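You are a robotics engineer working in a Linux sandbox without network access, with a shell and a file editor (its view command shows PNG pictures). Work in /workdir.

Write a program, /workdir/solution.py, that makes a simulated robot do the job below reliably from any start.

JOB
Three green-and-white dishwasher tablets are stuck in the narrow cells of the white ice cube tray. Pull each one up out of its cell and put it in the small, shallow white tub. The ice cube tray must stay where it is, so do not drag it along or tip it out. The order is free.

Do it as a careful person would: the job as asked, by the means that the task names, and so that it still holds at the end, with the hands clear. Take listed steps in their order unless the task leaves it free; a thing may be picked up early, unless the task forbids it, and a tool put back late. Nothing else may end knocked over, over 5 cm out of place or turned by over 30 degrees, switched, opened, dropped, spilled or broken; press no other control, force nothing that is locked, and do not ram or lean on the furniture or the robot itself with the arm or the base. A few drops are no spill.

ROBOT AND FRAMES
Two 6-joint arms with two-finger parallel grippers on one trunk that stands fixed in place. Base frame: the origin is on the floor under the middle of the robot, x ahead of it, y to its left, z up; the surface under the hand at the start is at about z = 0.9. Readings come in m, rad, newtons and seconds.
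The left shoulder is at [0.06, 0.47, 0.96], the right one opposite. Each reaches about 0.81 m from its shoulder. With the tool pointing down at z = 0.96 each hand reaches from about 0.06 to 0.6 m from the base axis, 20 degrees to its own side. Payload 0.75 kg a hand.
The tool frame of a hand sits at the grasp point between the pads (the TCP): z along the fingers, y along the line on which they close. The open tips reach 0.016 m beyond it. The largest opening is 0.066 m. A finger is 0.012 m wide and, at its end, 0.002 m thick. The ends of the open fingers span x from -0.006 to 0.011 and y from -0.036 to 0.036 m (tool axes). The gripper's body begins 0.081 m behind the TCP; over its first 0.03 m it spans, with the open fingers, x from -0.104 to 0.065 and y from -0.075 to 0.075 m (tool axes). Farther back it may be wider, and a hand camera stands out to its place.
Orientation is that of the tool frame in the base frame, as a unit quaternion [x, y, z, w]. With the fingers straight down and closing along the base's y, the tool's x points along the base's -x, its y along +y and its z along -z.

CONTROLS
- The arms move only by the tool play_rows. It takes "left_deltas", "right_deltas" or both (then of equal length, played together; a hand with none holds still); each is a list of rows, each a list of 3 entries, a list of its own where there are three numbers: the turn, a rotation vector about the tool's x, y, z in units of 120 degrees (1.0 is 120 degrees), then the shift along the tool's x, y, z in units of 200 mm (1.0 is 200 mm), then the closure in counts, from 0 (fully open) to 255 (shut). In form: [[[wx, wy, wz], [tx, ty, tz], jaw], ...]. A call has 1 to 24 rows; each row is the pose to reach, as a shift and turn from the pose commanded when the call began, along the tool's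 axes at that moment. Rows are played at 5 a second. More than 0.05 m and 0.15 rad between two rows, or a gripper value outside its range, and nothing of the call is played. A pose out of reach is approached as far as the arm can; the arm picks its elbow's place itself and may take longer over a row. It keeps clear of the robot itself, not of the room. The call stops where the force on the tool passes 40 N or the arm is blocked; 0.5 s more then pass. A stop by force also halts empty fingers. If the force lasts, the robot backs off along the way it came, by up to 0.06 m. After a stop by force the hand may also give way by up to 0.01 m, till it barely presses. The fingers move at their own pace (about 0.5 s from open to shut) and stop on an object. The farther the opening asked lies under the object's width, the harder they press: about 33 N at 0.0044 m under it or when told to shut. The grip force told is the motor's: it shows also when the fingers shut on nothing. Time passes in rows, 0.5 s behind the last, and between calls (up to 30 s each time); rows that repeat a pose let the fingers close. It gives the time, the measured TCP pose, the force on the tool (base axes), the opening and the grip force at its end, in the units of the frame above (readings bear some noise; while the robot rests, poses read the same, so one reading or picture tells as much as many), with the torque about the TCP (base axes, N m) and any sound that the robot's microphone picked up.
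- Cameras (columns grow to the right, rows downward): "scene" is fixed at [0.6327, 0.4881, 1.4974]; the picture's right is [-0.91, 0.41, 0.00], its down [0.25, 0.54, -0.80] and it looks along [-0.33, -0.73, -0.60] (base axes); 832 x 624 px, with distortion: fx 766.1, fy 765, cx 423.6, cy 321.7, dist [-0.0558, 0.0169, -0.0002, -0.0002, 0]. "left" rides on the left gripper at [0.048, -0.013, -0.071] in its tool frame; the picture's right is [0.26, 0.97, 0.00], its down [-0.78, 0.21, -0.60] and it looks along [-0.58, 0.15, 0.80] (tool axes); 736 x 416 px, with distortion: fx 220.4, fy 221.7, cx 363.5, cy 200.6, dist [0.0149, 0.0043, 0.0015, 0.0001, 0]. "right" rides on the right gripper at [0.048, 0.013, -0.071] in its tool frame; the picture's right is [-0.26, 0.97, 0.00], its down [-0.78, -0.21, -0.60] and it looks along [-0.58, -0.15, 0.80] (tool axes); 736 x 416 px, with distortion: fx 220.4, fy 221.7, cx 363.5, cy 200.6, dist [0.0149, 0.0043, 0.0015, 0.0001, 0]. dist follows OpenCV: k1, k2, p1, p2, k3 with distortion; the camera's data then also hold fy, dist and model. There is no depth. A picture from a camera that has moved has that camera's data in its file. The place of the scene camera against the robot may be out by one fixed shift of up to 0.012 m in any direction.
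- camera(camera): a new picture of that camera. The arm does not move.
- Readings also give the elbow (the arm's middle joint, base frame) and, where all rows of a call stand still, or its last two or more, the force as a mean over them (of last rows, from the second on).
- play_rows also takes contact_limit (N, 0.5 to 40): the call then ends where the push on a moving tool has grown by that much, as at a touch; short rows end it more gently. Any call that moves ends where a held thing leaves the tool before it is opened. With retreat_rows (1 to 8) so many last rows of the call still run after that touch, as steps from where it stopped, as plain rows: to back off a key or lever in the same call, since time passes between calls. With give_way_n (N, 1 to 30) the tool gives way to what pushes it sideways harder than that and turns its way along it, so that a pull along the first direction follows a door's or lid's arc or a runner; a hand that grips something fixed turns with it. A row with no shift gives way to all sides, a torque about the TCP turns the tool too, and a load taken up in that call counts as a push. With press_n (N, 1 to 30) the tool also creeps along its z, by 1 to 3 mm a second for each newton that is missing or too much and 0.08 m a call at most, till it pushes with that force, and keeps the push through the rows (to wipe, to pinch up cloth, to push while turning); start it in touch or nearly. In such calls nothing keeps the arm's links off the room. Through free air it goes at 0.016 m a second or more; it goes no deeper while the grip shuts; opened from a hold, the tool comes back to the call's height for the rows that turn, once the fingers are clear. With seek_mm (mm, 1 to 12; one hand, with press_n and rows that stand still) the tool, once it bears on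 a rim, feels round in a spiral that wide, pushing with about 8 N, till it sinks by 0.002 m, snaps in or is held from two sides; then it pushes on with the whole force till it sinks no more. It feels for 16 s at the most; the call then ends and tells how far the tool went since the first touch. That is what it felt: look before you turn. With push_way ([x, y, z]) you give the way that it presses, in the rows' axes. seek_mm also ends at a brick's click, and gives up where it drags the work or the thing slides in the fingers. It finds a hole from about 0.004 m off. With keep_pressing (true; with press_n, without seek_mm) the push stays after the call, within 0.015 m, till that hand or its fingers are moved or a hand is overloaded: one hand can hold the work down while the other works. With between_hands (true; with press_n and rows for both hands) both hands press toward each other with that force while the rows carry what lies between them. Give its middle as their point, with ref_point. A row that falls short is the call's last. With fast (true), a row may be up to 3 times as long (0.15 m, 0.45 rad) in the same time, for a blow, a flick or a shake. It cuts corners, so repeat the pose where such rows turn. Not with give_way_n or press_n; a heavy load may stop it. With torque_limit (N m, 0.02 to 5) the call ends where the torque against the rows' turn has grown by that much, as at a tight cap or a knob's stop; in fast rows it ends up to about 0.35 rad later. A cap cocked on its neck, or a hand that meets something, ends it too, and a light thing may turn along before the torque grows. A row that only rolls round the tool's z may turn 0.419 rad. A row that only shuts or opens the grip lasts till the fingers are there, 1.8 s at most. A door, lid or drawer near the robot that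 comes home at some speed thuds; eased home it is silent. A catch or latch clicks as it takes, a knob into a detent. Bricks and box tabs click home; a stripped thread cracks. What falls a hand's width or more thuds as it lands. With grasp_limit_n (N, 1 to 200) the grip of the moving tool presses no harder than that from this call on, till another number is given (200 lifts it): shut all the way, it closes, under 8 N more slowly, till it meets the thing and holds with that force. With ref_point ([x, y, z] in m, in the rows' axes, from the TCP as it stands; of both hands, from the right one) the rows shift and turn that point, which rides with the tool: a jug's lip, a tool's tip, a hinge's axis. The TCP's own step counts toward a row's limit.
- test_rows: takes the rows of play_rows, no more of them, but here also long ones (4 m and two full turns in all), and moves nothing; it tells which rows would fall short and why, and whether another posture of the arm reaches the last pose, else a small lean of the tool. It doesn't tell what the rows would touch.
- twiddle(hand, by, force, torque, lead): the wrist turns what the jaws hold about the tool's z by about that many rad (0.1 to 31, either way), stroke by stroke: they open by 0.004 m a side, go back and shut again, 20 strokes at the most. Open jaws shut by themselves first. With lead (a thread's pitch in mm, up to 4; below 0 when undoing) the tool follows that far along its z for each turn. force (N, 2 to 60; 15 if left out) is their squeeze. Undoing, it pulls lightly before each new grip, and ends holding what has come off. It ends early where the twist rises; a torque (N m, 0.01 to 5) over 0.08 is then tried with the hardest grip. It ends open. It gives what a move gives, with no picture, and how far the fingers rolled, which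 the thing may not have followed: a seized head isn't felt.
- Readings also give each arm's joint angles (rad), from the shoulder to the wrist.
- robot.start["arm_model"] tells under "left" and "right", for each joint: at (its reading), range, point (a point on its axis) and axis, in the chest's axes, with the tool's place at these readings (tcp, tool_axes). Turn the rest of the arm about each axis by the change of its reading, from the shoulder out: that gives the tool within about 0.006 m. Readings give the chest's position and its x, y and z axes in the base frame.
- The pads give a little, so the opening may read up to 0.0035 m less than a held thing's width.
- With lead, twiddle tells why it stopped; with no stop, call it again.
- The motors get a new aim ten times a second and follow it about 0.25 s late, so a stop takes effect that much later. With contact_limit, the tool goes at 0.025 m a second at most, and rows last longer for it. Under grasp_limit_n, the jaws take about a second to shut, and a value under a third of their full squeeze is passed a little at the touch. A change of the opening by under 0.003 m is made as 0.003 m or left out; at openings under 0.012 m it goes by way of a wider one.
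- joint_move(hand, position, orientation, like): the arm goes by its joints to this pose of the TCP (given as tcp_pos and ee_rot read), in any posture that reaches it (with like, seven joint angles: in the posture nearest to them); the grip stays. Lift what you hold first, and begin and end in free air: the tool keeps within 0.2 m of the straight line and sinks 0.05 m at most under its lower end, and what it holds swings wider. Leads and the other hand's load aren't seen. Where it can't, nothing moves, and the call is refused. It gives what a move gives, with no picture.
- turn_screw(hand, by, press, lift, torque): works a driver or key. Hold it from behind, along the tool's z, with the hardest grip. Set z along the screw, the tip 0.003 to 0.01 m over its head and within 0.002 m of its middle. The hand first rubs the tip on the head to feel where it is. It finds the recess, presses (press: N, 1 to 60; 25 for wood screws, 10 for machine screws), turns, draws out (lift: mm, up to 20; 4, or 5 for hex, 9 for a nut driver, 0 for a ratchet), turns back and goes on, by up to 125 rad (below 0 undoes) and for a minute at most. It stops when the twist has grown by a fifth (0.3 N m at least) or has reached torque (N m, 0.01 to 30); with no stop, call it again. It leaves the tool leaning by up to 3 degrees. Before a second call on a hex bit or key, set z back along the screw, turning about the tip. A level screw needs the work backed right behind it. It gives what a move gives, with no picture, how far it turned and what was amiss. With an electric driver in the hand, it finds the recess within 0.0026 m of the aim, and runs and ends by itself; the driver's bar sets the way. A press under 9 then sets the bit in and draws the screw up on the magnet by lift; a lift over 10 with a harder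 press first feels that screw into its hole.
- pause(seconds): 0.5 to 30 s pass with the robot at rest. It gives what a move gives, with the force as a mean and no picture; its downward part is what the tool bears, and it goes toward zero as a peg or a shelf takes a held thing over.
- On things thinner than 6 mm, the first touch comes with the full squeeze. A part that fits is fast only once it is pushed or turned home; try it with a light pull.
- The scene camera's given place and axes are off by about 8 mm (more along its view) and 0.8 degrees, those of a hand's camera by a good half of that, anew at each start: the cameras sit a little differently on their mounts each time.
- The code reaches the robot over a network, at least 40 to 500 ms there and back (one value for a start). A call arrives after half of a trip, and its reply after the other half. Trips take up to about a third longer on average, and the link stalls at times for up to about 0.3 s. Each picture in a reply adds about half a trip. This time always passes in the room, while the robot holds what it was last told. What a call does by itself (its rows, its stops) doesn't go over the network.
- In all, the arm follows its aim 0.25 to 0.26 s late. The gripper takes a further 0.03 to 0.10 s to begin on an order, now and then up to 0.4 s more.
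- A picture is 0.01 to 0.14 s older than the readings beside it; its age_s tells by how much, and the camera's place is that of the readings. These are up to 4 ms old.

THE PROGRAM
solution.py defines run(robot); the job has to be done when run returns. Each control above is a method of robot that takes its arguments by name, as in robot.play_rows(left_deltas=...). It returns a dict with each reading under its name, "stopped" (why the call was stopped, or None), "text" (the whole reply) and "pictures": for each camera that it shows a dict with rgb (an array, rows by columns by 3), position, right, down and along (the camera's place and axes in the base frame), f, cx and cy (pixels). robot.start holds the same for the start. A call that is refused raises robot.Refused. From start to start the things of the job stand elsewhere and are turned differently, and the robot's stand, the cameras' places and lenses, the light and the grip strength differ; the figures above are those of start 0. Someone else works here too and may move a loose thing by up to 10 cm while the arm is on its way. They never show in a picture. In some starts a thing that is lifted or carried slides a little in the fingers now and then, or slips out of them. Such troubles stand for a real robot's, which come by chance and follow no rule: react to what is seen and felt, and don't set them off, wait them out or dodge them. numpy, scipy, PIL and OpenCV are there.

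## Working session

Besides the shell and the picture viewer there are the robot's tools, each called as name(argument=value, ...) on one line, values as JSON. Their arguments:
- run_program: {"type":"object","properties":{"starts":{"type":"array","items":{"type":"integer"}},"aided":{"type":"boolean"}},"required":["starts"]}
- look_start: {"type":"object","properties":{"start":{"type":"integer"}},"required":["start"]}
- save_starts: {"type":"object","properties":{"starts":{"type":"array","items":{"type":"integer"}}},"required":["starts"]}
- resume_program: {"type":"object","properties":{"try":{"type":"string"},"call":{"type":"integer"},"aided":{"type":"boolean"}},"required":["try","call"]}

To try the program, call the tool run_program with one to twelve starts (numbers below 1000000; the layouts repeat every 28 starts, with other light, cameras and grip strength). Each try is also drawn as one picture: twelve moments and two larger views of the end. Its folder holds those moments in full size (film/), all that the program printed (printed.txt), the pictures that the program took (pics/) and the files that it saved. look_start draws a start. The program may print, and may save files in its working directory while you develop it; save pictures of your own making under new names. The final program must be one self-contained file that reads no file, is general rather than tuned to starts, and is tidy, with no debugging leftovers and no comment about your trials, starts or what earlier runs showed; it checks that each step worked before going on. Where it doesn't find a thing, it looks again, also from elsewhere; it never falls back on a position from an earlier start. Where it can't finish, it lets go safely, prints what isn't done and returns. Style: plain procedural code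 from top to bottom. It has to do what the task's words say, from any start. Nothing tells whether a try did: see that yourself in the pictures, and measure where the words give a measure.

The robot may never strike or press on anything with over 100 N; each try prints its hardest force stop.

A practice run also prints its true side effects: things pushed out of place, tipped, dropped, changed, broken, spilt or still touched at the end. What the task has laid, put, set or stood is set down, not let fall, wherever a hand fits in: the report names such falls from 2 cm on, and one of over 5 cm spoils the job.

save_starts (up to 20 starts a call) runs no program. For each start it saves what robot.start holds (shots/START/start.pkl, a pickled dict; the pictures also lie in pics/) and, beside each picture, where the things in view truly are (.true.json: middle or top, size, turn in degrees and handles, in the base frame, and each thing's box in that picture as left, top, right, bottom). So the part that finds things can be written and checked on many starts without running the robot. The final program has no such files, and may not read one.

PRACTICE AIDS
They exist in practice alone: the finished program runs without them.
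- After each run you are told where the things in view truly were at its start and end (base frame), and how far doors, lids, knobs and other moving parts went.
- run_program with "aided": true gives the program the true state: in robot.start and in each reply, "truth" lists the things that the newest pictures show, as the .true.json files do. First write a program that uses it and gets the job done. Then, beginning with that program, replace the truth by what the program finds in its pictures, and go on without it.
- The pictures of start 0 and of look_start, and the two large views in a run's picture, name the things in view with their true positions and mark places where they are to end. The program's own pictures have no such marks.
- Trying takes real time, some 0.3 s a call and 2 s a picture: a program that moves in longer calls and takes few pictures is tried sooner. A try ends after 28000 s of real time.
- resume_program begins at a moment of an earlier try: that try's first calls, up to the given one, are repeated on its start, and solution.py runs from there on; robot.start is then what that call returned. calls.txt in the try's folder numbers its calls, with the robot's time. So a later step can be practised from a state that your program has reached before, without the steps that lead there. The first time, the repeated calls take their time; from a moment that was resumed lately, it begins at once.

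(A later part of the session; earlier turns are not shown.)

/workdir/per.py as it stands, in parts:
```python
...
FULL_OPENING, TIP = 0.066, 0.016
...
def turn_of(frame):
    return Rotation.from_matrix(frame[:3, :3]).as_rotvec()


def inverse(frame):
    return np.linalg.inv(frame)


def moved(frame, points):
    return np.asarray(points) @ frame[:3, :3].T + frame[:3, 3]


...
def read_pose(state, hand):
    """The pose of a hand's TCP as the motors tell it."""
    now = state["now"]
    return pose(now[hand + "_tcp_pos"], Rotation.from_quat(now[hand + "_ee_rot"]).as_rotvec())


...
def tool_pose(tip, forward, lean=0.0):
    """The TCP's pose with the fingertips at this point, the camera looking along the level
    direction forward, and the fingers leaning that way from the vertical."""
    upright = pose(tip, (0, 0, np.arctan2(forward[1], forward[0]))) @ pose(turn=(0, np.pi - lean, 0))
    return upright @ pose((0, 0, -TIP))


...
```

View /workdir/pics/m.png

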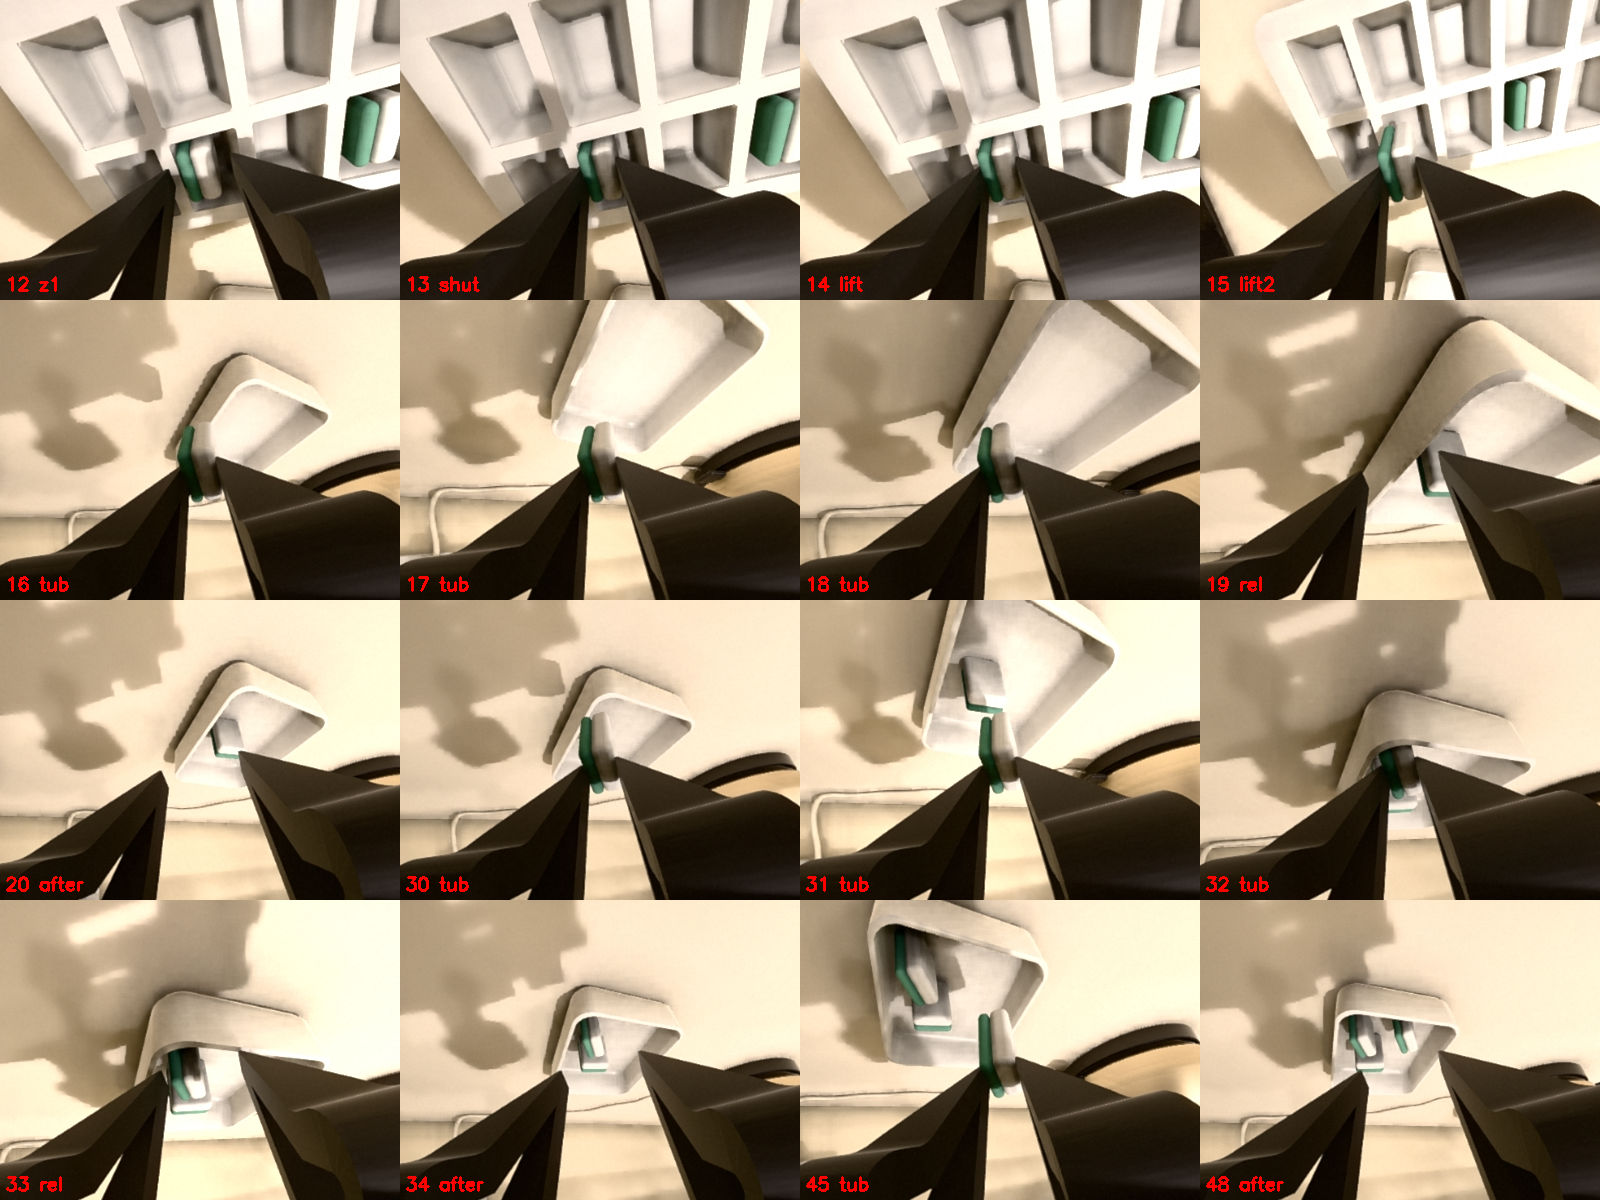

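```bash
cd /workdir
cat > exp_id.py <<'E'

np.set_printoptions(suppress=True,precision=1,linewidth=200)
def run(robot):
    state={'now':robot.start,'jaw':{'left':0,'right':0}}
    h='right';cmd=read_pose(state,h)
    def go(goal,n,hold=0,tag='',**kw):
        nonlocal cmd
        D=inverse(cmd)@goal
        rows=[[(turn_of(D)*min(k,n)/n/np.radians(120)).tolist(),(D[:3,3]*min(k,n)/n/0.2).tolist(),150] for k in range(1,n+hold+1)]
        state['now']=robot.play_rows(right_deltas=rows,**kw);cmd=goal;show(tag)
    def show(tag):
        r=state['now'];m=read_pose(state,h)
        print('%5.1f %-7s'%(r['clock'],tag),(moved(m,(0,0,TIP))-moved(cmd,(0,0,TIP)))*1000,np.array(r[h+'_wrist_force']).round(0))
    def wait(n,t=0.5):
        for k in range(n): state['now']=robot.pause(seconds=t);show('pause')
    G=lambda z:tool_pose((0.36,-0.06,0.97+z),(1,0.2),0.1)
    go(G(0.06),10,0,'far');wait(4)
    go(G(0.015),5,0,'15');wait(4)
    go(G(0.005),2,0,'5');wait(2)
    go(G(0.001),2,0,'1');wait(3);wait(2,2)
    go(G(0.06),4,0,'up');go(G(0.015),5,0,'15')
    go(G(0.001),10,0,'slow1');wait(2)
    go(G(0.06),4,0,'up');go(G(0.015),5,0,'15')
    go(G(0.001),2,0,'fast1')
    for k in range(6): go(G(0.001),1,1,'hold')
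    go(G(0.06),4,0,'up');go(G(0.012),5,0,'12')
    for z in(10,8,6,4,3,2,1,0): go(G(z/1000),1,0,'s%d'%z)
E
cat per.py exp_id.py > solution.py
```

```text
(no output)
```

run_program(starts=[11])

```text
start 11: the program ran to its end; ended at 55 s after 43 calls; force stops 0; side effects: none; picture: runs/006_start11/film.png
truly, at the start (base frame, m): dishwasher tablet middle [0.377, -0.092, 0.922], turned 63.0 degrees; tablet tub middle [0.565, -0.015, 0.917], turned 180.0 degrees; dishwasher tablet middle [0.348, -0.028, 0.922], turned 64.0 degrees; dishwasher tablet middle [0.319, 0.036, 0.922], turned 67.0 degrees; ice cube tray middle [0.33, -0.031, 0.916], turned 114.0 degrees; egg cup middle [0.37, 0.25, 0.931], turned -90.0 degrees; hob power key middle [0.304, -0.42, 0.906], slid to -0.0 (shut 0.0, open 0.002); hob minus key middle [0.304, -0.46, 0.906], slid to -0.0 (shut 0.0, open 0.002); hob plus key middle [0.304, -0.5, 0.906], slid to -0.0 (shut 0.0, open 0.002); kettle lid middle [0.628, 0.284, 1.078], turned -104.0 degrees; kettle switch middle [0.64, 0.166, 0.938], turned to -0.0 degrees (shut 0.0, open 14.0); kettle middle [0.631, 0.294, 1.039], turned -104.0 degrees; saucepan lid middle [0.685, -0.335, 1.021], turned -115.0 degrees; cream dishwasher programme dial middle [0.257, 0.305, 0.739], turned to 90.0 degrees (shut 0.0, open 135.0)
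truly, at the end (base frame, m): dishwasher tablet middle [0.377, -0.092, 0.922], turned 63.0 degrees; tablet tub middle [0.565, -0.015, 0.917], turned 180.0 degrees; dishwasher tablet middle [0.348, -0.028, 0.922], turned 64.0 degrees; dishwasher tablet middle [0.319, 0.036, 0.922], turned 67.0 degrees; ice cube tray middle [0.33, -0.031, 0.916], turned 114.0 degrees; egg cup middle [0.37, 0.25, 0.931], turned -90.0 degrees; top narrow drawer middle [0.487, -0.034, 0.739], slid to 0.0 (shut 0.0, open 0.4); kettle switch middle [0.64, 0.166, 0.938], turned to -0.0 degrees (shut 0.0, open 14.0); kettle lid middle [0.628, 0.284, 1.078], turned -104.0 degrees; kettle cord middle [0.759, -0.005, 0.912]; saucepan lid middle [0.685, -0.335, 1.021], turned -115.0 degrees; kettle middle [0.631, 0.294, 1.039], turned -104.0 degrees; saucepan middle [0.65, -0.41, 0.955], turned -115.0 degrees; cream dishwasher programme dial middle [0.257, 0.305, 0.739], turned to 90.0 degrees (shut 0.0, open 135.0); kettle base middle [0.628, 0.284, 0.911], turned -104.0 degrees
truly, parts that move: hob power key slides from 0 (shut) to 2 (open) mm: -0 at the start, -0 to -0 on the way, -0 at the end; hob minus key slides from 0 (shut) to 2 (open) mm: -0 at the start, -0 to -0 on the way, -0 at the end; hob plus key slides from 0 (shut) to 2 (open) mm: -0 at the start, -0 to -0 on the way, -0 at the end; kettle switch turns from 0 (shut) to 14 (open) degrees: -0 at the start, -0 to -0 on the way, -0 at the end; cream dishwasher programme dial turns from 0 (shut) to 135 (open) degrees: 90 at the start, 90 to 90 on the way, 90 at the end; top narrow drawer slides from 0 (shut) to 400 (open) mm: 0 at the start, 0 to 0 on the way, 0 at the end
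  2.6 far     [ 0.1 -3.   2.3] [-11. -17.  -7.]
  3.8 pause   [ 0.4 -2.5  2.4] [-11. -16.  -5.]
  5.0 pause   [ 0.5 -2.6  2.7] [-10. -14.  -5.]
  6.1 pause   [ 0.5 -2.4  2.8] [ -9. -14.  -5.]
  7.2 pause   [ 0.6 -2.2  2.8] [ -8. -12.  -6.]
  8.9 15      [ 1.9  0.  -3. ] [ 9. 11.  6.]
 10.0 pause   [ 1.7  0.  -3.5] [ 8. 11.  5.]
 11.1 pause   [ 1.7  0.1 -3.7] [ 7. 10.  4.]
 12.3 pause   [ 1.7  0.1 -3.8] [6. 9. 4.]
 13.4 pause   [ 1.6  0.1 -3.8] [5. 8. 4.]
 14.5 5       [ 1.4  0.4 -3.5] [ 9. 11.  5.]
 15.6 pause   [ 1.3  0.4 -3.8] [ 7. 11.  6.]
 16.8 pause   [ 1.2  0.4 -3.9] [ 7. 10.  5.]
 17.8 1       [ 1.   0.9 -3.2] [ 8. 11.  5.]
 18.9 pause   [ 0.9  0.8 -3.3] [ 7. 10.  5.]
 20.1 pause   [ 0.8  0.8 -3.5] [6. 9. 4.]
 21.2 pause   [ 0.8  0.7 -3.6] [7. 8. 3.]
 23.9 pause   [ 0.6  0.7 -3.7] [6. 8. 4.]
 26.5 pause   [ 0.7  0.3 -3.8] [5. 6. 3.]
 28.0 up      [-0.2  0.7  0.8] [-13. -16. -10.]
 29.6 15      [ 0.6  0.7 -5.8] [ 9. 13.  4.]
 32.3 slow1   [ 0.4 -0.1 -6.4] [10. 14.  4.]
 33.4 pause   [ 0.3 -0.1 -6.5] [ 8. 12.  3.]
 34.5 pause   [ 0.3 -0.2 -6.5] [ 7. 10.  2.]
 36.0 up      [-0.8 -0.5 -3.2] [ -9. -13. -10.]
 37.6 15      [-0.1 -0.2 -7.2] [10. 15.  4.]
 38.7 fast1   [-0.1 -0.2 -6.3] [ 9. 13.  5.]
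 39.8 hold    [-0.1 -0.3 -6.5] [ 9. 13.  4.]
 40.8 hold    [-0.2 -0.4 -6.6] [ 8. 12.  4.]
 41.9 hold    [-0.2 -0.4 -6.6] [ 7. 11.  3.]
 43.0 hold    [-0.3 -0.5 -6.6] [ 8. 10.  4.]
 44.0 hold    [-0.3 -0.5 -6.6] [ 6. 10.  2.]
 45.1 hold    [-0.3 -0.6 -6.6] [7. 9. 2.]
 46.5 up      [-1.  -0.3 -0.2] [-11. -15.  -9.]
 48.3 12      [ 0.3  0.4 -4.6] [ 9. 12.  5.]
 49.2 s10     [ 0.2  0.1 -5.8] [ 9. 12.  5.]
 50.0 s8      [ 0.2  0.5 -4.8] [ 8. 12.  6.]
 50.9 s6      [ 0.1  0.2 -6. ] [ 9. 13.  5.]
 51.7 s4      [ 0.2  0.2 -4.9] [ 8. 12.  6.]
 52.6 s3      [ 0.4  0.3 -3.9] [5. 7. 4.]
 53.4 s2      [ 0.5  0.3 -3. ] [4. 7. 2.]
 54.3 s1      [ 0.7  0.6 -2.4] [2. 4. 3.]
 55.1 s0      [ 0.6  0.4 -1.9] [ 6. 12.  4.]
```

```bash
cd /workdir; head -20 $(ls -d runs/*/ | tail -1)printed.txt
```

```text
  2.6 far     [ 0.1 -3.   2.3] [-11. -17.  -7.]
  3.8 pause   [ 0.4 -2.5  2.4] [-11. -16.  -5.]
  5.0 pause   [ 0.5 -2.6  2.7] [-10. -14.  -5.]
  6.1 pause   [ 0.5 -2.4  2.8] [ -9. -14.  -5.]
  7.2 pause   [ 0.6 -2.2  2.8] [ -8. -12.  -6.]
  8.9 15      [ 1.9  0.  -3. ] [ 9. 11.  6.]
 10.0 pause   [ 1.7  0.  -3.5] [ 8. 11.  5.]
 11.1 pause   [ 1.7  0.1 -3.7] [ 7. 10.  4.]
 12.3 pause   [ 1.7  0.1 -3.8] [6. 9. 4.]
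 13.4 pause   [ 1.6  0.1 -3.8] [5. 8. 4.]
 14.5 5       [ 1.4  0.4 -3.5] [ 9. 11.  5.]
 15.6 pause   [ 1.3  0.4 -3.8] [ 7. 11.  6.]
 16.8 pause   [ 1.2  0.4 -3.9] [ 7. 10.  5.]
 17.8 1       [ 1.   0.9 -3.2] [ 8. 11.  5.]
 18.9 pause   [ 0.9  0.8 -3.3] [ 7. 10.  5.]
 20.1 pause   [ 0.8  0.8 -3.5] [6. 9. 4.]
 21.2 pause   [ 0.8  0.7 -3.6] [7. 8. 3.]
 23.9 pause   [ 0.6  0.7 -3.7] [6. 8. 4.]
 26.5 pause   [ 0.7  0.3 -3.8] [5. 6. 3.]
 28.0 up      [-0.2  0.7  0.8] [-13. -16. -10.]
```

```bash
cd /workdir && ls && cat src/a_head.py src/b_geom.py src/c_outline.py
```

```text
exp_collect.py
exp_grasp.py
exp_id.py
fingers.pkl
fit.py
lib.py
mont.py
per.py
pics
runs
shots
showlog.py
solution.py
src
start0
summ.py
summ.txt
t1.py
t10.py
t2.py
t3.py
t4.py
t5.py
t6.py
t7.py
t8.py
t9.py
zoom.py
"""Pull three dishwasher tablets out of an ice cube tray and set them down in a tub.

The arms' readings are off by several degrees, so all close work is steered by the hand's
camera: its place on the hand is found from the fingers, and the hand's place against the
tray or the tub from their outlines. Poses are 4 x 4 matrices, lengths metres.
"""
import cv2
import numpy as np
from scipy.spatial.transform import Rotation

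# The things. The frames of the tray and the tub lie in their top faces, x along their length.
TRAY_HALF, TRAY_HEIGHT = (0.135, 0.0525), 0.032
CELL_HALF, CELL_PITCH, CELL_ROW = (0.0143, 0.0189), 0.0352, 0.0223
TUB_HALF, TUB_HEIGHT, TUB_WALL, TUB_CORNER = (0.0625, 0.05), 0.035, 0.0024, 0.014
COUNTER = 0.9
CELLS = np.array([(i * CELL_PITCH, j * CELL_ROW, 0) for i in range(-3, 4) for j in (-1, 1)])
GRID = 0.002
FULL_OPENING, TIP = 0.066, 0.016
SHOULDERS = {"left": np.array([0.06, 0.47, 0.96]), "right": np.array([0.06, -0.47, 0.96])}
TIP_HALF_WIDTH = 0.0048


# ---------------------------------------------------------------- geometry

def pose(place=(0, 0, 0), turn=(0, 0, 0)):
    """The pose with this place and this rotation vector."""
    frame = np.eye(4)
    frame[:3, :3] = Rotation.from_rotvec(turn).as_matrix()
    frame[:3, 3] = place
    return frame


def turn_of(frame):
    return Rotation.from_matrix(frame[:3, :3]).as_rotvec()


def inverse(frame):
    return np.linalg.inv(frame)


def moved(frame, points):
    return np.asarray(points) @ frame[:3, :3].T + frame[:3, 3]


def length(vector):
    return np.linalg.norm(vector, axis=-1)


def unit(vector):
    return vector / np.maximum(length(vector), 1e-12)[..., None]


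def camera_pose(picture):
    """Where the robot says that the picture was taken from."""
    axes = np.column_stack([picture["right"], picture["down"], picture["along"]])
    return pose(picture["position"], Rotation.from_matrix(axes).as_rotvec())


def project(picture, points):
    """Pixels of points in the camera's frame; those out of the lens's field land far outside."""
    depth = np.maximum(points[..., 2], 1e-6)
    x, y = np.clip(points[..., 0] / depth, -2.5, 2.5), np.clip(points[..., 1] / depth, -2.5, 2.5)
    k1, k2, p1, p2, k3 = picture.get("dist", np.zeros(5))
    r = x * x + y * y
    radial = 1 + r * (k1 + r * (k2 + r * k3))
    u = x * radial + 2 * p1 * x * y + p2 * (r + 2 * x * x)
    v = y * radial + 2 * p2 * x * y + p1 * (r + 2 * y * y)
    return np.stack([picture["f"] * u + picture["cx"], picture.get("fy", picture["f"]) * v + picture["cy"]], -1)


def in_view(picture, pixels):
    rows, columns = picture["rgb"].shape[:2]
    return (pixels > 2).all(-1) & (pixels < (columns - 3, rows - 3)).all(-1)


def sample(image, pixels):
    grid = pixels.reshape(len(pixels), -1, 2).astype(np.float32)
    values = cv2.remap(image, grid, None, cv2.INTER_LINEAR, borderMode=cv2.BORDER_REPLICATE)
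    return values.reshape(pixels.shape[:-1] + image.shape[2:])


def brightness(picture):
    """Brightness, leaning to blue, where white plastic stands out best from the counter."""
    if "brightness" not in picture:
        grey = picture["rgb"].astype(np.float32) @ np.float32([0.15, 0.35, 0.5])
        picture["brightness"] = cv2.GaussianBlur(grey, (0, 0), 0.6)
    return picture["brightness"]


# ---------------------------------------------------------------- outlines

def line_edge(start, end, bright, sure=1.0):
    """Rows of an outline along a straight edge: point, tangent, the way to its bright side,
    and whether that side is surely the brighter one."""
    start, end = np.array(start, float), np.array(end, float)
    points = np.linspace(start, end, int(length(end - start) / 0.004) + 2)
    return np.column_stack([points, np.tile([*unit(end - start), *bright, sure], (len(points), 1))])


def box_edges(middle, half, corner, outward, sure=1.0):
    """The sides of a level rectangle without its corners, bright outside (1) or inside (-1)."""
    x, y = half
    sides = []
    for s in (-1, 1):
        sides.append(line_edge((s * x, corner - y, 0), (s * x, y - corner, 0), (s * outward, 0, 0), sure))
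        sides.append(line_edge((corner - x, s * y, 0), (x - corner, s * y, 0), (0, s * outward, 0), sure))
    rows = np.vstack(sides)
    rows[:, :3] += middle
    return rows


def rim_edges(inset, outward):
    """One edge of the tub's rim, with its round corners."""
    rows = [box_edges((0, 0, 0), np.subtract(TUB_HALF, inset), TUB_CORNER - inset, outward)]
    for angle in np.radians(np.arange(11.25, 360, 22.5)):
        way = np.array([np.cos(angle), np.sin(angle), 0])
        centre = np.sign(way) * (TUB_HALF[0] - TUB_CORNER, TUB_HALF[1] - TUB_CORNER, 0)
        rows.append([[*(centre + (TUB_CORNER - inset) * way), -way[1], way[0], 0, *(outward * way), 1]])
    return np.vstack(rows)


TRAY_OUTLINE = np.vstack([box_edges(cell, CELL_HALF, 0.003, 1) for cell in CELLS]
                         + [box_edges((0, 0, 0), TRAY_HALF, 0.012, -1, sure=0.0)])
TUB_OUTLINE = np.vstack([rim_edges(0, -1), rim_edges(TUB_WALL, 1)])


def find_edges(picture, frame, outline, reach, contrast):
    """Looks for each point of an outline across its edge, up to reach pixels away. The frame is
    given in the camera's. Returns the pixels expected, the normals, the shifts found, their
    weights (0: no edge), and which points lie in the picture and clear of the black robot."""
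    points = moved(frame, outline[:, :3])
    pixels = project(picture, points)
    along = unit(project(picture, points + 1e-4 * outline[:, 3:6] @ frame[:3, :3].T) - pixels)
    across = along[:, ::-1] * (1, -1)
    to_bright = project(picture, points + 1e-4 * outline[:, 6:9] @ frame[:3, :3].T) - pixels
    across *= np.sign((across * to_bright).sum(1))[:, None]

    steps = np.arange(-reach - 1, reach + 1.01, 0.5)
    line = pixels[:, None] + steps[:, None] * across[:, None]
    profile = np.mean([sample(brightness(picture), line + k * along[:, None]) for k in (-1.5, -0.5, 0.5, 1.5)], 0)
    rise = (profile[:, 2:] - profile[:, :-2]) / (profile.max(1, keepdims=True) + 20)
    rise = np.where(outline[:, 9:] > 0, rise, np.abs(rise))
    before, here, after, steps = rise[:, :-2], rise[:, 1:-1], rise[:, 2:], steps[2:-2]
    merit = np.clip(here / contrast, 0, 3) * np.exp(-0.5 * (steps / reach) ** 2) * (here > before) * (here >= after)
    best = np.arange(len(outline)), merit.argmax(1)
    bend = np.minimum(before[best] - 2 * here[best] + after[best], -1e-6)
    shifts = steps[best[1]] + np.clip(0.25 * (before[best] - after[best]) / bend, -0.25, 0.25)
    shown = in_view(picture, pixels) & (profile.max(1) > 75)
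    weights = np.clip(here[best] / contrast, 0, 1) * (merit[best] > 0.15) * shown
    return pixels, across, shifts, weights, shown


def fit_outline(picture, guess, outline, spread, reaches, contrast):
    """Refines a frame (in the camera's) till its outline lies on the picture's edges. The spread
    tells how far the guess may be off: three turns, three shifts. Returns the frame, the share
    of the points shown that lie on an edge, and the share of all points that are shown."""
    frame, spread = guess, np.array(spread)
    nudges = [pose(change[3:], change[:3]) for change in 1e-5 * np.eye(6)]
    for reach in reaches:
        pixels, across, shifts, weights, _ = find_edges(picture, frame, outline, reach, contrast)
        found = pixels + across * shifts[:, None]
        weights = weights * (0.3 + 0.7 * outline[:, 9])
        for _ in range(3):
            now = project(picture, moved(frame, outline[:, :3]))
            misses = ((found - now) * across).sum(1)
            slopes = np.column_stack([((project(picture, moved(frame @ nudge, outline[:, :3])) - now) * across).sum(1)
                                      for nudge in nudges]) / 1e-5
            trust = weights / (1 + (misses / (0.5 * reach)) ** 2) ** 2 / reach ** 2
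            drift = inverse(guess) @ frame
            change = np.linalg.solve(slopes.T @ (slopes * trust[:, None]) + np.diag(spread ** -2.0),
                                     slopes.T @ (trust * misses) - np.r_[turn_of(drift), drift[:3, 3]] / spread ** 2)
            frame = frame @ pose(change[3:], change[:3])
    _, _, shifts, weights, shown = find_edges(picture, frame, outline, 2, contrast)
    on_edge = (weights > 0.3) & (np.abs(shifts) < 1.0)
    return frame, on_edge.sum() / max(shown.sum(), 1), shown.mean()
```

```bash
cd /workdir && cat src/d_search.py src/e_motion.py src/f_fingers.py
```

```text
# ---------------------------------------------------------------- finding the tray and the tub

def shifted(image, x, y):
    """A top view read this far off along x and y."""
    return np.roll(image, (-round(y / GRID), -round(x / GRID)), (0, 1))


def side_scores(evidence, half_length):
    """Evidence for an edge along the columns, as its mean over a side's length, with some slack."""
    mean = cv2.blur(evidence, (1, 2 * round(half_length / GRID) + 1))
    return cv2.dilate(mean, np.ones((1, 3), np.uint8))


def tray_scores(view):
    """How well each place of a top view fits the middle of a tray that lies along its rows."""
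    cell = 0
    for image, (half, other), back in ((view, CELL_HALF, np.asarray), (view.T, CELL_HALF[::-1], np.transpose)):
        rise = np.tanh(cv2.Sobel(image, cv2.CV_32F, 1, 0) / 0.25)
        cell = cell + back(shifted(side_scores(rise, other), half, 0) + shifted(side_scores(-rise, other), -half, 0))
    return sum(shifted(cell, x, y) for x, y, _ in CELLS) / (4 * len(CELLS))


def tub_scores(view):
    """The same for the tub, whose rim shows as a thin bright line."""
    sides = []
    for image, (half, other), back in ((view, TUB_HALF, np.asarray), (view.T, TUB_HALF[::-1], np.transpose)):
        image = cv2.blur(image, (1, 5))
        over = image - shifted(image, 2 * GRID, 0), image - shifted(image, -2 * GRID, 0)
        ridge = side_scores(np.tanh(np.maximum(np.minimum(*over) + 0.1 * np.maximum(*over), 0) / 0.03), other - 0.008)
        sides += [back(shifted(ridge, s * (half - TUB_WALL / 2), 0)) for s in (-1, 1)]
    return np.mean(np.sqrt(np.maximum(sides, 0)), 0)


def candidates(picture, camera, scores, height, middle, radius, count):
    """The likeliest level poses at this height and around this middle, the best first."""
    size = 2 * round((radius + TRAY_HALF[0]) / GRID) + 1
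    steps = (np.arange(size) - size // 2) * GRID
    x, y = np.meshgrid(steps, steps)
    plane = np.dstack([x + middle[0], y + middle[1], np.full_like(x, height)])
    pixels = project(picture, moved(inverse(camera), plane))
    top_view = np.log(sample(brightness(picture), pixels) + 20) * in_view(picture, pixels).astype(np.float32)
    near = np.hypot(x, y) < radius
    found = []
    for degrees in range(0, 180, 3):
        turn = cv2.getRotationMatrix2D((size // 2, size // 2), degrees, 1)
        score = scores(cv2.warpAffine(top_view, turn, (size, size))) * near
        frame = pose((middle[0], middle[1], height), (0, 0, np.radians(degrees)))
        for _ in range(3):
            _, best, _, (column, row) = cv2.minMaxLoc(score)
            found.append((best, frame @ pose((steps[column], steps[row], 0))))
            cv2.circle(score, (column, row), round(0.02 / GRID), 0, -1)
    kept = []
    for _, frame in sorted(found, key=lambda entry: -entry[0]):
        if not any(length(frame[:3, 3] - other[:3, 3]) < 0.02 and abs(frame[:3, 0] @ other[:3, 0]) > 0.97 for other in kept):
            kept.append(frame)
        if len(kept) == count:
            break
    return kept


# ---------------------------------------------------------------- moving

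def read_pose(state, hand):
    """The pose of a hand's TCP as the motors tell it."""
    now = state["now"]
    return pose(now[hand + "_tcp_pos"], Rotation.from_quat(now[hand + "_ee_rot"]).as_rotvec())


def move(robot, state, hand, goals, opening=None, step=0.03, rest=0, **limits):
    """Takes a hand through these poses (as read) in straight lines. False if it was stopped."""
    if opening is not None:
        state["jaw"][hand] = round(255 * (1 - opening / FULL_OPENING))
    path = [read_pose(state, hand)]
    for goal in goals:
        start = path[-1]
        shift, turn = goal[:3, 3] - start[:3, 3], turn_of(inverse(start) @ goal)
        count = int(max(length(shift) / step, length(turn) / min(4 * step, 0.14))) + 1
        path += [pose(k / count * shift) @ start @ pose(turn=k / count * turn) for k in range(1, count + 1)]
    path += [path[-1]] * rest
    for first in range(0, len(path) - 1, 20):
        changes = [inverse(path[first]) @ frame for frame in path[first + 1:first + 21]]
        rows = [[(turn_of(change) / np.radians(120)).tolist(), (change[:3, 3] / 0.2).tolist(), state["jaw"][hand]]
                for change in changes]
        state["now"] = robot.play_rows(**{hand + "_deltas": rows}, **limits)
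        if state["now"]["stopped"]:
            return False
    return True


def take_picture(robot, camera):
    return dict(robot.camera(camera=camera)["pictures"][camera])


def tool_pose(tip, forward, lean=0.0):
    """The TCP's pose with the fingertips at this point, the camera looking along the level
    direction forward, and the fingers leaning that way from the vertical."""
    upright = pose(tip, (0, 0, np.arctan2(forward[1], forward[0]))) @ pose(turn=(0, np.pi - lean, 0))
    return upright @ pose((0, 0, -TIP))


# ---------------------------------------------------------------- the hand's camera against its fingers

def finger_outline(opening):
    """The straight edges of the two black fingers near their tips, in the tool's frame."""
    edges = []
    for s in (-1, 1):
        near = np.array([TIP_HALF_WIDTH, s * opening / 2, TIP])
        far = near * (-1, 1, 1)
        outer = near + (0, s * 0.0021, 0)
        far_edge, outer_edge = np.array([-0.364, s * 0.102, -1]), np.array([0.202, s * 0.434, -1])
        end = line_edge(0.8 * near + 0.2 * far, 0.2 * near + 0.8 * far, (0, 0, 1))
        edges += [end, end,
                  line_edge(far + 0.002 * far_edge, far + 0.04 * far_edge, (0, -s, 0)),
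                  line_edge(outer + 0.002 * outer_edge, outer + 0.028 * outer_edge, (1, 0, 0.3))]
    return np.vstack(edges)


def find_mount(picture, nominal):
    """The camera's pose in the tool's frame, from a picture with fully open fingers, and the share
    of its outline that the worse finger shows."""
    outline, guess = finger_outline(FULL_OPENING), inverse(nominal)
    across = find_edges(picture, guess, outline, 2, 0.12)[1]
    image = np.minimum(cv2.GaussianBlur(brightness(picture), (0, 0), 1.5), 130)
    steps = np.arange(-0.015, 0.0151, 0.001)
    shifts = np.stack(np.meshgrid(steps, steps, steps), -1).reshape(-1, 1, 3)
    pixels = project(picture, moved(guess, outline[:, :3] + shifts))
    merit = (sample(image, pixels + 2 * across) - sample(image, pixels - 2 * across)).mean(1)
    tool = fit_outline(picture, guess @ pose(shifts[merit.argmax(), 0]), outline, [0.005] * 6, (6, 4, 3, 2, 1), 0.12)[0]
    _, _, misses, weights, _ = find_edges(picture, tool, outline, 2, 0.12)
    seen = (weights > 0.9) & (np.abs(misses) < 0.7)
    return inverse(tool), min(finger.mean() for finger in np.split(seen, 2))
```

```bash
cd /workdir && cat exp_grasp.py; cat lib.py showlog.py mont.py; cat t5.py; cat t6.py
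```

```text
import pickle
np.set_printoptions(suppress=True,precision=1)
def tip_of(frame): return moved(frame,(0,0,TIP))
def turned_at_tip(frame,turn):
    tip=tip_of(frame); return pose(tip)@turn@pose(-tip)@frame
def run(robot):
    state={'now':robot.start,'jaw':{'left':0,'right':0}}
    things=robot.start['truth']
    g=lambda n:[t for t in things if t['name']==n]
    tray,tub,tabs=g('ice cube tray')[0],g('tablet tub')[0],g('dishwasher tablet')
    log=[]
    def snap(c,tag):
        p=take_picture(robot,c);log.append(dict(tag=tag,hand=h,cam=c,pic=dict(p),tcp=read_pose(state,h)));return p
    def park(h):
        s=1 if h=='left' else -1
        move(robot,state,h,[tool_pose((0.13,0.22*s,1.09),(0.3,-s))],step=0.04)
    def tr():
        return [(t['name'][-4:],t['centre'],t['yaw'],t['tilt']) for t in robot.camera(camera='scene')['truth'] if t['name'] in('ice cube tray','dishwasher tablet')]
    park('left');h='right';S=SHOULDERS[h]
    W=pose((*tray['centre'][:2],.932),(0,0,np.radians(tray['yaw'])))
    tabs=[moved(inverse(W),t['centre']) for t in sorted(tabs,key=lambda t:length(t['centre']-S))]
    E=np.eye(4);M=None
    true=lambda:turned_at_tip(read_pose(state,h),E)
    def go(goals,**kw): return move(robot,state,h,[turned_at_tip(x,inverse(E)) for x in goals],**kw)
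    def locate(p,wide=False):
        nonlocal E,W
        C=true()@M;gs=[W]
        if wide: gs=candidates(p,C,tray_scores,W[2,3],W[:2,3],0.06,4)
        gs=[x if x[:3,0]@W[:3,0]>0 else x@pose(turn=(0,0,np.pi)) for x in gs]
        F,q,v=max((fit_outline(p,inverse(C)@x,TRAY_OUTLINE,(.07,.07,.2,.05,.05,.03),(8,6,4,3,2,1.5) if wide else (5,3,2,1.5),0.05) for x in gs),key=lambda r:r[1])
        rd=read_pose(state,h);seen=rd@M@F
        E=np.eye(4);E[:3,:3]=W[:3,:3]@seen[:3,:3].T
        W=true()@M@F
        return q,v
    for n,P in enumerate(tabs):
        d=W[:2,1]*np.sign(W[:2,1]@(moved(W,P)-S)[:2]);lean=[0.0,0.15,0.35][n]
        goal=lambda z:tool_pose(moved(W,(P[0]+0.0005,P[1],z+TIP_HALF_WIDTH*np.sin(lean))),d,lean)
        go([goal(0.08)],opening=0.066,rest=1);p=snap(h,'hover')
        if M is None:
            M,q=find_mount(p,inverse(read_pose(state,h))@camera_pose(p));print('mount',q)
        print('hover',locate(p,True),np.degrees(turn_of(E)))
        def show(tag):
            q,v=locate(snap(h,tag));e=inverse(goal(0))@true()
            print(tag,'q%.2f'%q,(moved(inverse(W),tip_of(true()))-moved(inverse(W),tip_of(goal(0))))*1000,np.degrees(turn_of(e)),state['now'][h+'_wrist_force'],state['now'][h+'_gripper_width'],state['now']['stopped'] or '',state['now']['clock'])
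        for z in(0.035,0.016,0.006,0.003,0.001):
            go([goal(z)],opening=0.028,step=0.01,rest=1);show('z%d'%(z*1000))
        if n==0:
            for k in range(4):
                go([pose((0,0,-0.001))@true()],rest=1);show('touch')
            go([goal(0.008)],rest=1);show('up')
            go([goal(0.003)],rest=1);show('z3');go([goal(0.001)],rest=1);show('z1')
        go([],opening=0,rest=2,grasp_limit_n=20);show('shut');print(state['now'][h+'_finger_force'])
        go([pose((0,0,0.012))@true()],step=0.004,rest=1);show('lift');print(tr())
        go([goal(0.05)],step=0.01,rest=1);show('lift2')
        Pt=np.array(tub['centre']);d2=unit((Pt-S)[:2]);side=np.array([-d2[1],d2[0]])*(n-1)*0.025
        for th in range(0,70):
            t=np.radians(th)
            if length(np.r_[Pt[:2]+side-(0.02+0.216*np.sin(t))*d2,0.99+0.216*np.cos(t)]-S)<0.59:break
        go([tool_pose((*(Pt[:2]+side-0.09*d2),1.01),d2,t)],step=0.02,rest=1);snap(h,'tub')
        zt=W[2,3]-0.032+0.003+0.029*np.cos(t-lean)+0.013*np.sin(t-lean)+0.003
        go([tool_pose((*(Pt[:2]+side-0.025*d2),0.985),d2,t)],step=0.02,rest=1);snap(h,'tub')
        go([tool_pose((*(Pt[:2]+side-0.025*d2),zt),d2,t)],step=0.01,rest=1);snap(h,'tub');print('place',th,(tip_of(true())[2]-zt)*1000,state['now'][h+'_gripper_width'],tr())
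        go([],opening=0.035,rest=2);snap(h,'rel')
        go([tool_pose((*(Pt[:2]+side-0.09*d2),1.02),d2,t)],step=0.02);snap(h,'after')
    park(h);snap('scene','end')
    pickle.dump(dict(log=log,tray=tray,tub=tub,tabs=tabs),open('log.pkl','wb'))
import numpy as np, cv2, json, pickle, glob
from scipy.spatial.transform import Rotation as Rot
def load(path):
    p=json.load(open(path[:-4]+'.json')); p['rgb']=cv2.imread(path)[:,:,::-1].copy()
    for k in('position','right','down','along','dist'): p[k]=np.array(p[k],float)
    return p
def campose(p):
    R=np.column_stack([p['right'],p['down'],p['along']]); u,_,v=np.linalg.svd(R)
    T=np.eye(4);T[:3,:3]=u@v;T[:3,3]=p['position'];return T
def proj(p,Xc):
    x=Xc[...,0]/Xc[...,2];y=Xc[...,1]/Xc[...,2];k1,k2,p1,p2,k3=p['dist'];r=x*x+y*y;g=1+r*(k1+r*(k2+r*k3))
    return np.stack([p['f']*(x*g+2*p1*x*y+p2*(r+2*x*x))+p['cx'],p['fy']*(y*g+p1*(r+2*y*y)+2*p2*x*y)+p['cy']],-1)
def ap(T,X): return X@T[:3,:3].T+T[:3,3]
def pose(x,y,z,yaw):
    T=np.eye(4);T[:3,:3]=Rot.from_euler('z',yaw).as_matrix();T[:3,3]=x,y,z;return T
def rect(p,Tco,hx,hy,res,z=0):
    xs=np.arange(-hx,hx+1e-9,res);ys=np.arange(-hy,hy+1e-9,res)
    X,Y=np.meshgrid(xs,ys);uv=proj(p,ap(Tco,np.stack([X,Y,np.full_like(X,z)],-1))).astype(np.float32)
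    return cv2.remap(p['rgb'],uv[...,0],uv[...,1],cv2.INTER_CUBIC)
def truth(i):
    th={}
    for c in ['scene','left','right']:
        for t in json.load(open(f'shots/{i}/pics/000_{c}.true.json'))['things']: th[(t['name'],tuple(t['centre']))]=t
    g=lambda n:[t for t in th.values() if t['name']==n]
    return g('ice cube tray')[0],g('tablet tub')[0],g('dishwasher tablet')
import pickle,cv2,numpy as np,sys
L=pickle.load(open(sys.argv[1]+'/log.pkl','rb'))['log'];ims=[]
for i in sys.argv[2:]:
    l=L[int(i)];im=l['pic']['rgb'][:,:,::-1]
    im=im[0:300,160:560].copy() if l['cam']!='scene' else cv2.resize(im,(400,300),interpolation=cv2.INTER_AREA)
    cv2.putText(im,f"{i} {l['tag']}",(5,290),0,0.6,(0,0,255),2);ims.append(im)
while len(ims)%4: ims.append(ims[0]*0)
cv2.imwrite('pics/m.png',np.vstack([np.hstack(ims[k:k+4]) for k in range(0,len(ims),4)]))
import sys, cv2, numpy as np
# mont.py out cols scale files...
out,cols,sc=sys.argv[1],int(sys.argv[2]),float(sys.argv[3])
ims=[]
for f in sys.argv[4:]:
    im=cv2.imread(f); im=cv2.resize(im,None,fx=sc,fy=sc,interpolation=cv2.INTER_AREA if sc<1 else cv2.INTER_CUBIC)
    cv2.putText(im,f.split('/')[-1][:-4] if 'shots' not in f else f.split('/')[1],(5,20),0,0.6,(0,0,255),2); ims.append(im)
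H=max(i.shape[0] for i in ims);W=max(i.shape[1] for i in ims)
ims=[np.pad(i,((0,H-i.shape[0]),(0,W-i.shape[1]),(0,0))) for i in ims]
while len(ims)%cols: ims.append(np.zeros_like(ims[0]))
cv2.imwrite(out,np.vstack([np.hstack(ims[k:k+cols]) for k in range(0,len(ims),cols)]))
from per import *
from lib import load, truth
import sys,time
cams=sys.argv[1].split(',')
for i in range(28):
  for c in cams:
    p=load(f'shots/{i}/pics/000_{c}.png'); tr,tb,_=truth(i); C=camera_pose(p); out=f'{i} {c}'
    for t,sc,ol,z,con in((tr,tray_scores,TRAY_OUTLINE,0.932,0.05),(tb,tub_scores,TUB_OUTLINE,0.935,0.025)):
        t0=time.time();res=[]
        for k,f in enumerate(candidates(p,C,sc,z,(0.47,0),0.33,5)):
            sp=(0.02,0.02,1,1,1,0.01) if c=='scene' else (0.07,0.07,1,1,1,0.015)
            F,q,v=fit_outline(p,inverse(C)@f,ol,sp,(6,5,4,3,2,2),con)
            W=C@F;res.append((length(W[:2,3]-t['centre'][:2])*1000,q,v,k,(W[2,3]-z)*1000))
        res.sort(key=lambda r:-r[1]*r[2]**.5)
        b=res[0];o=[r for r in res if abs(r[0]-b[0])>5]
        out+=' | d%4.0f q%.2f v%.2f k%d dz%3.0f'%b+(' (next d%4.0f q%.2f v%.2f)'%o[0][:3] if o else ' '*25)
    print(out,'%.1fs'%(time.time()-t0))
from lib import *
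def need(S,P,d,z,R=0.59):
    for th in range(0,70):
        t=np.radians(th);W=np.r_[P[:2]-0.216*np.sin(t)*d,z+0.216*np.cos(t)]
        if np.linalg.norm(W-S)<=R: return th
    return 99
for i in range(28):
    tr,tb,tabs=truth(i);a=np.radians(tr['yaw']);out=f'{i:2d}'
    th={t['name']:t for c in ('scene','left','right') for t in json.load(open(f'shots/{i}/pics/000_{c}.true.json'))['things']}
    for S in(np.array([.06,.47,.96]),np.array([.06,-.47,.96])):
        P=np.array(tb['centre']);d=(P-S)[:2]/np.linalg.norm((P-S)[:2]);k=need(S,P-np.r_[0.02*d,0],d,0.96)
        out+=f' | tub {k:2d} tabs'
        for t in sorted(tabs,key=lambda t:t['centre'][1]):
            P=np.array(t['centre']);r=[]
            for d in(np.array([-np.sin(a),np.cos(a)]),np.array([np.cos(a),np.sin(a)])):
                d=d*np.sign(d@(P-S)[:2]);r.append(need(S,P,d,0.975))
            out+=' %2d/%2d'%tuple(r)
    print(out,tb['centre'][:2],th['kettle']['centre'][:2])
```

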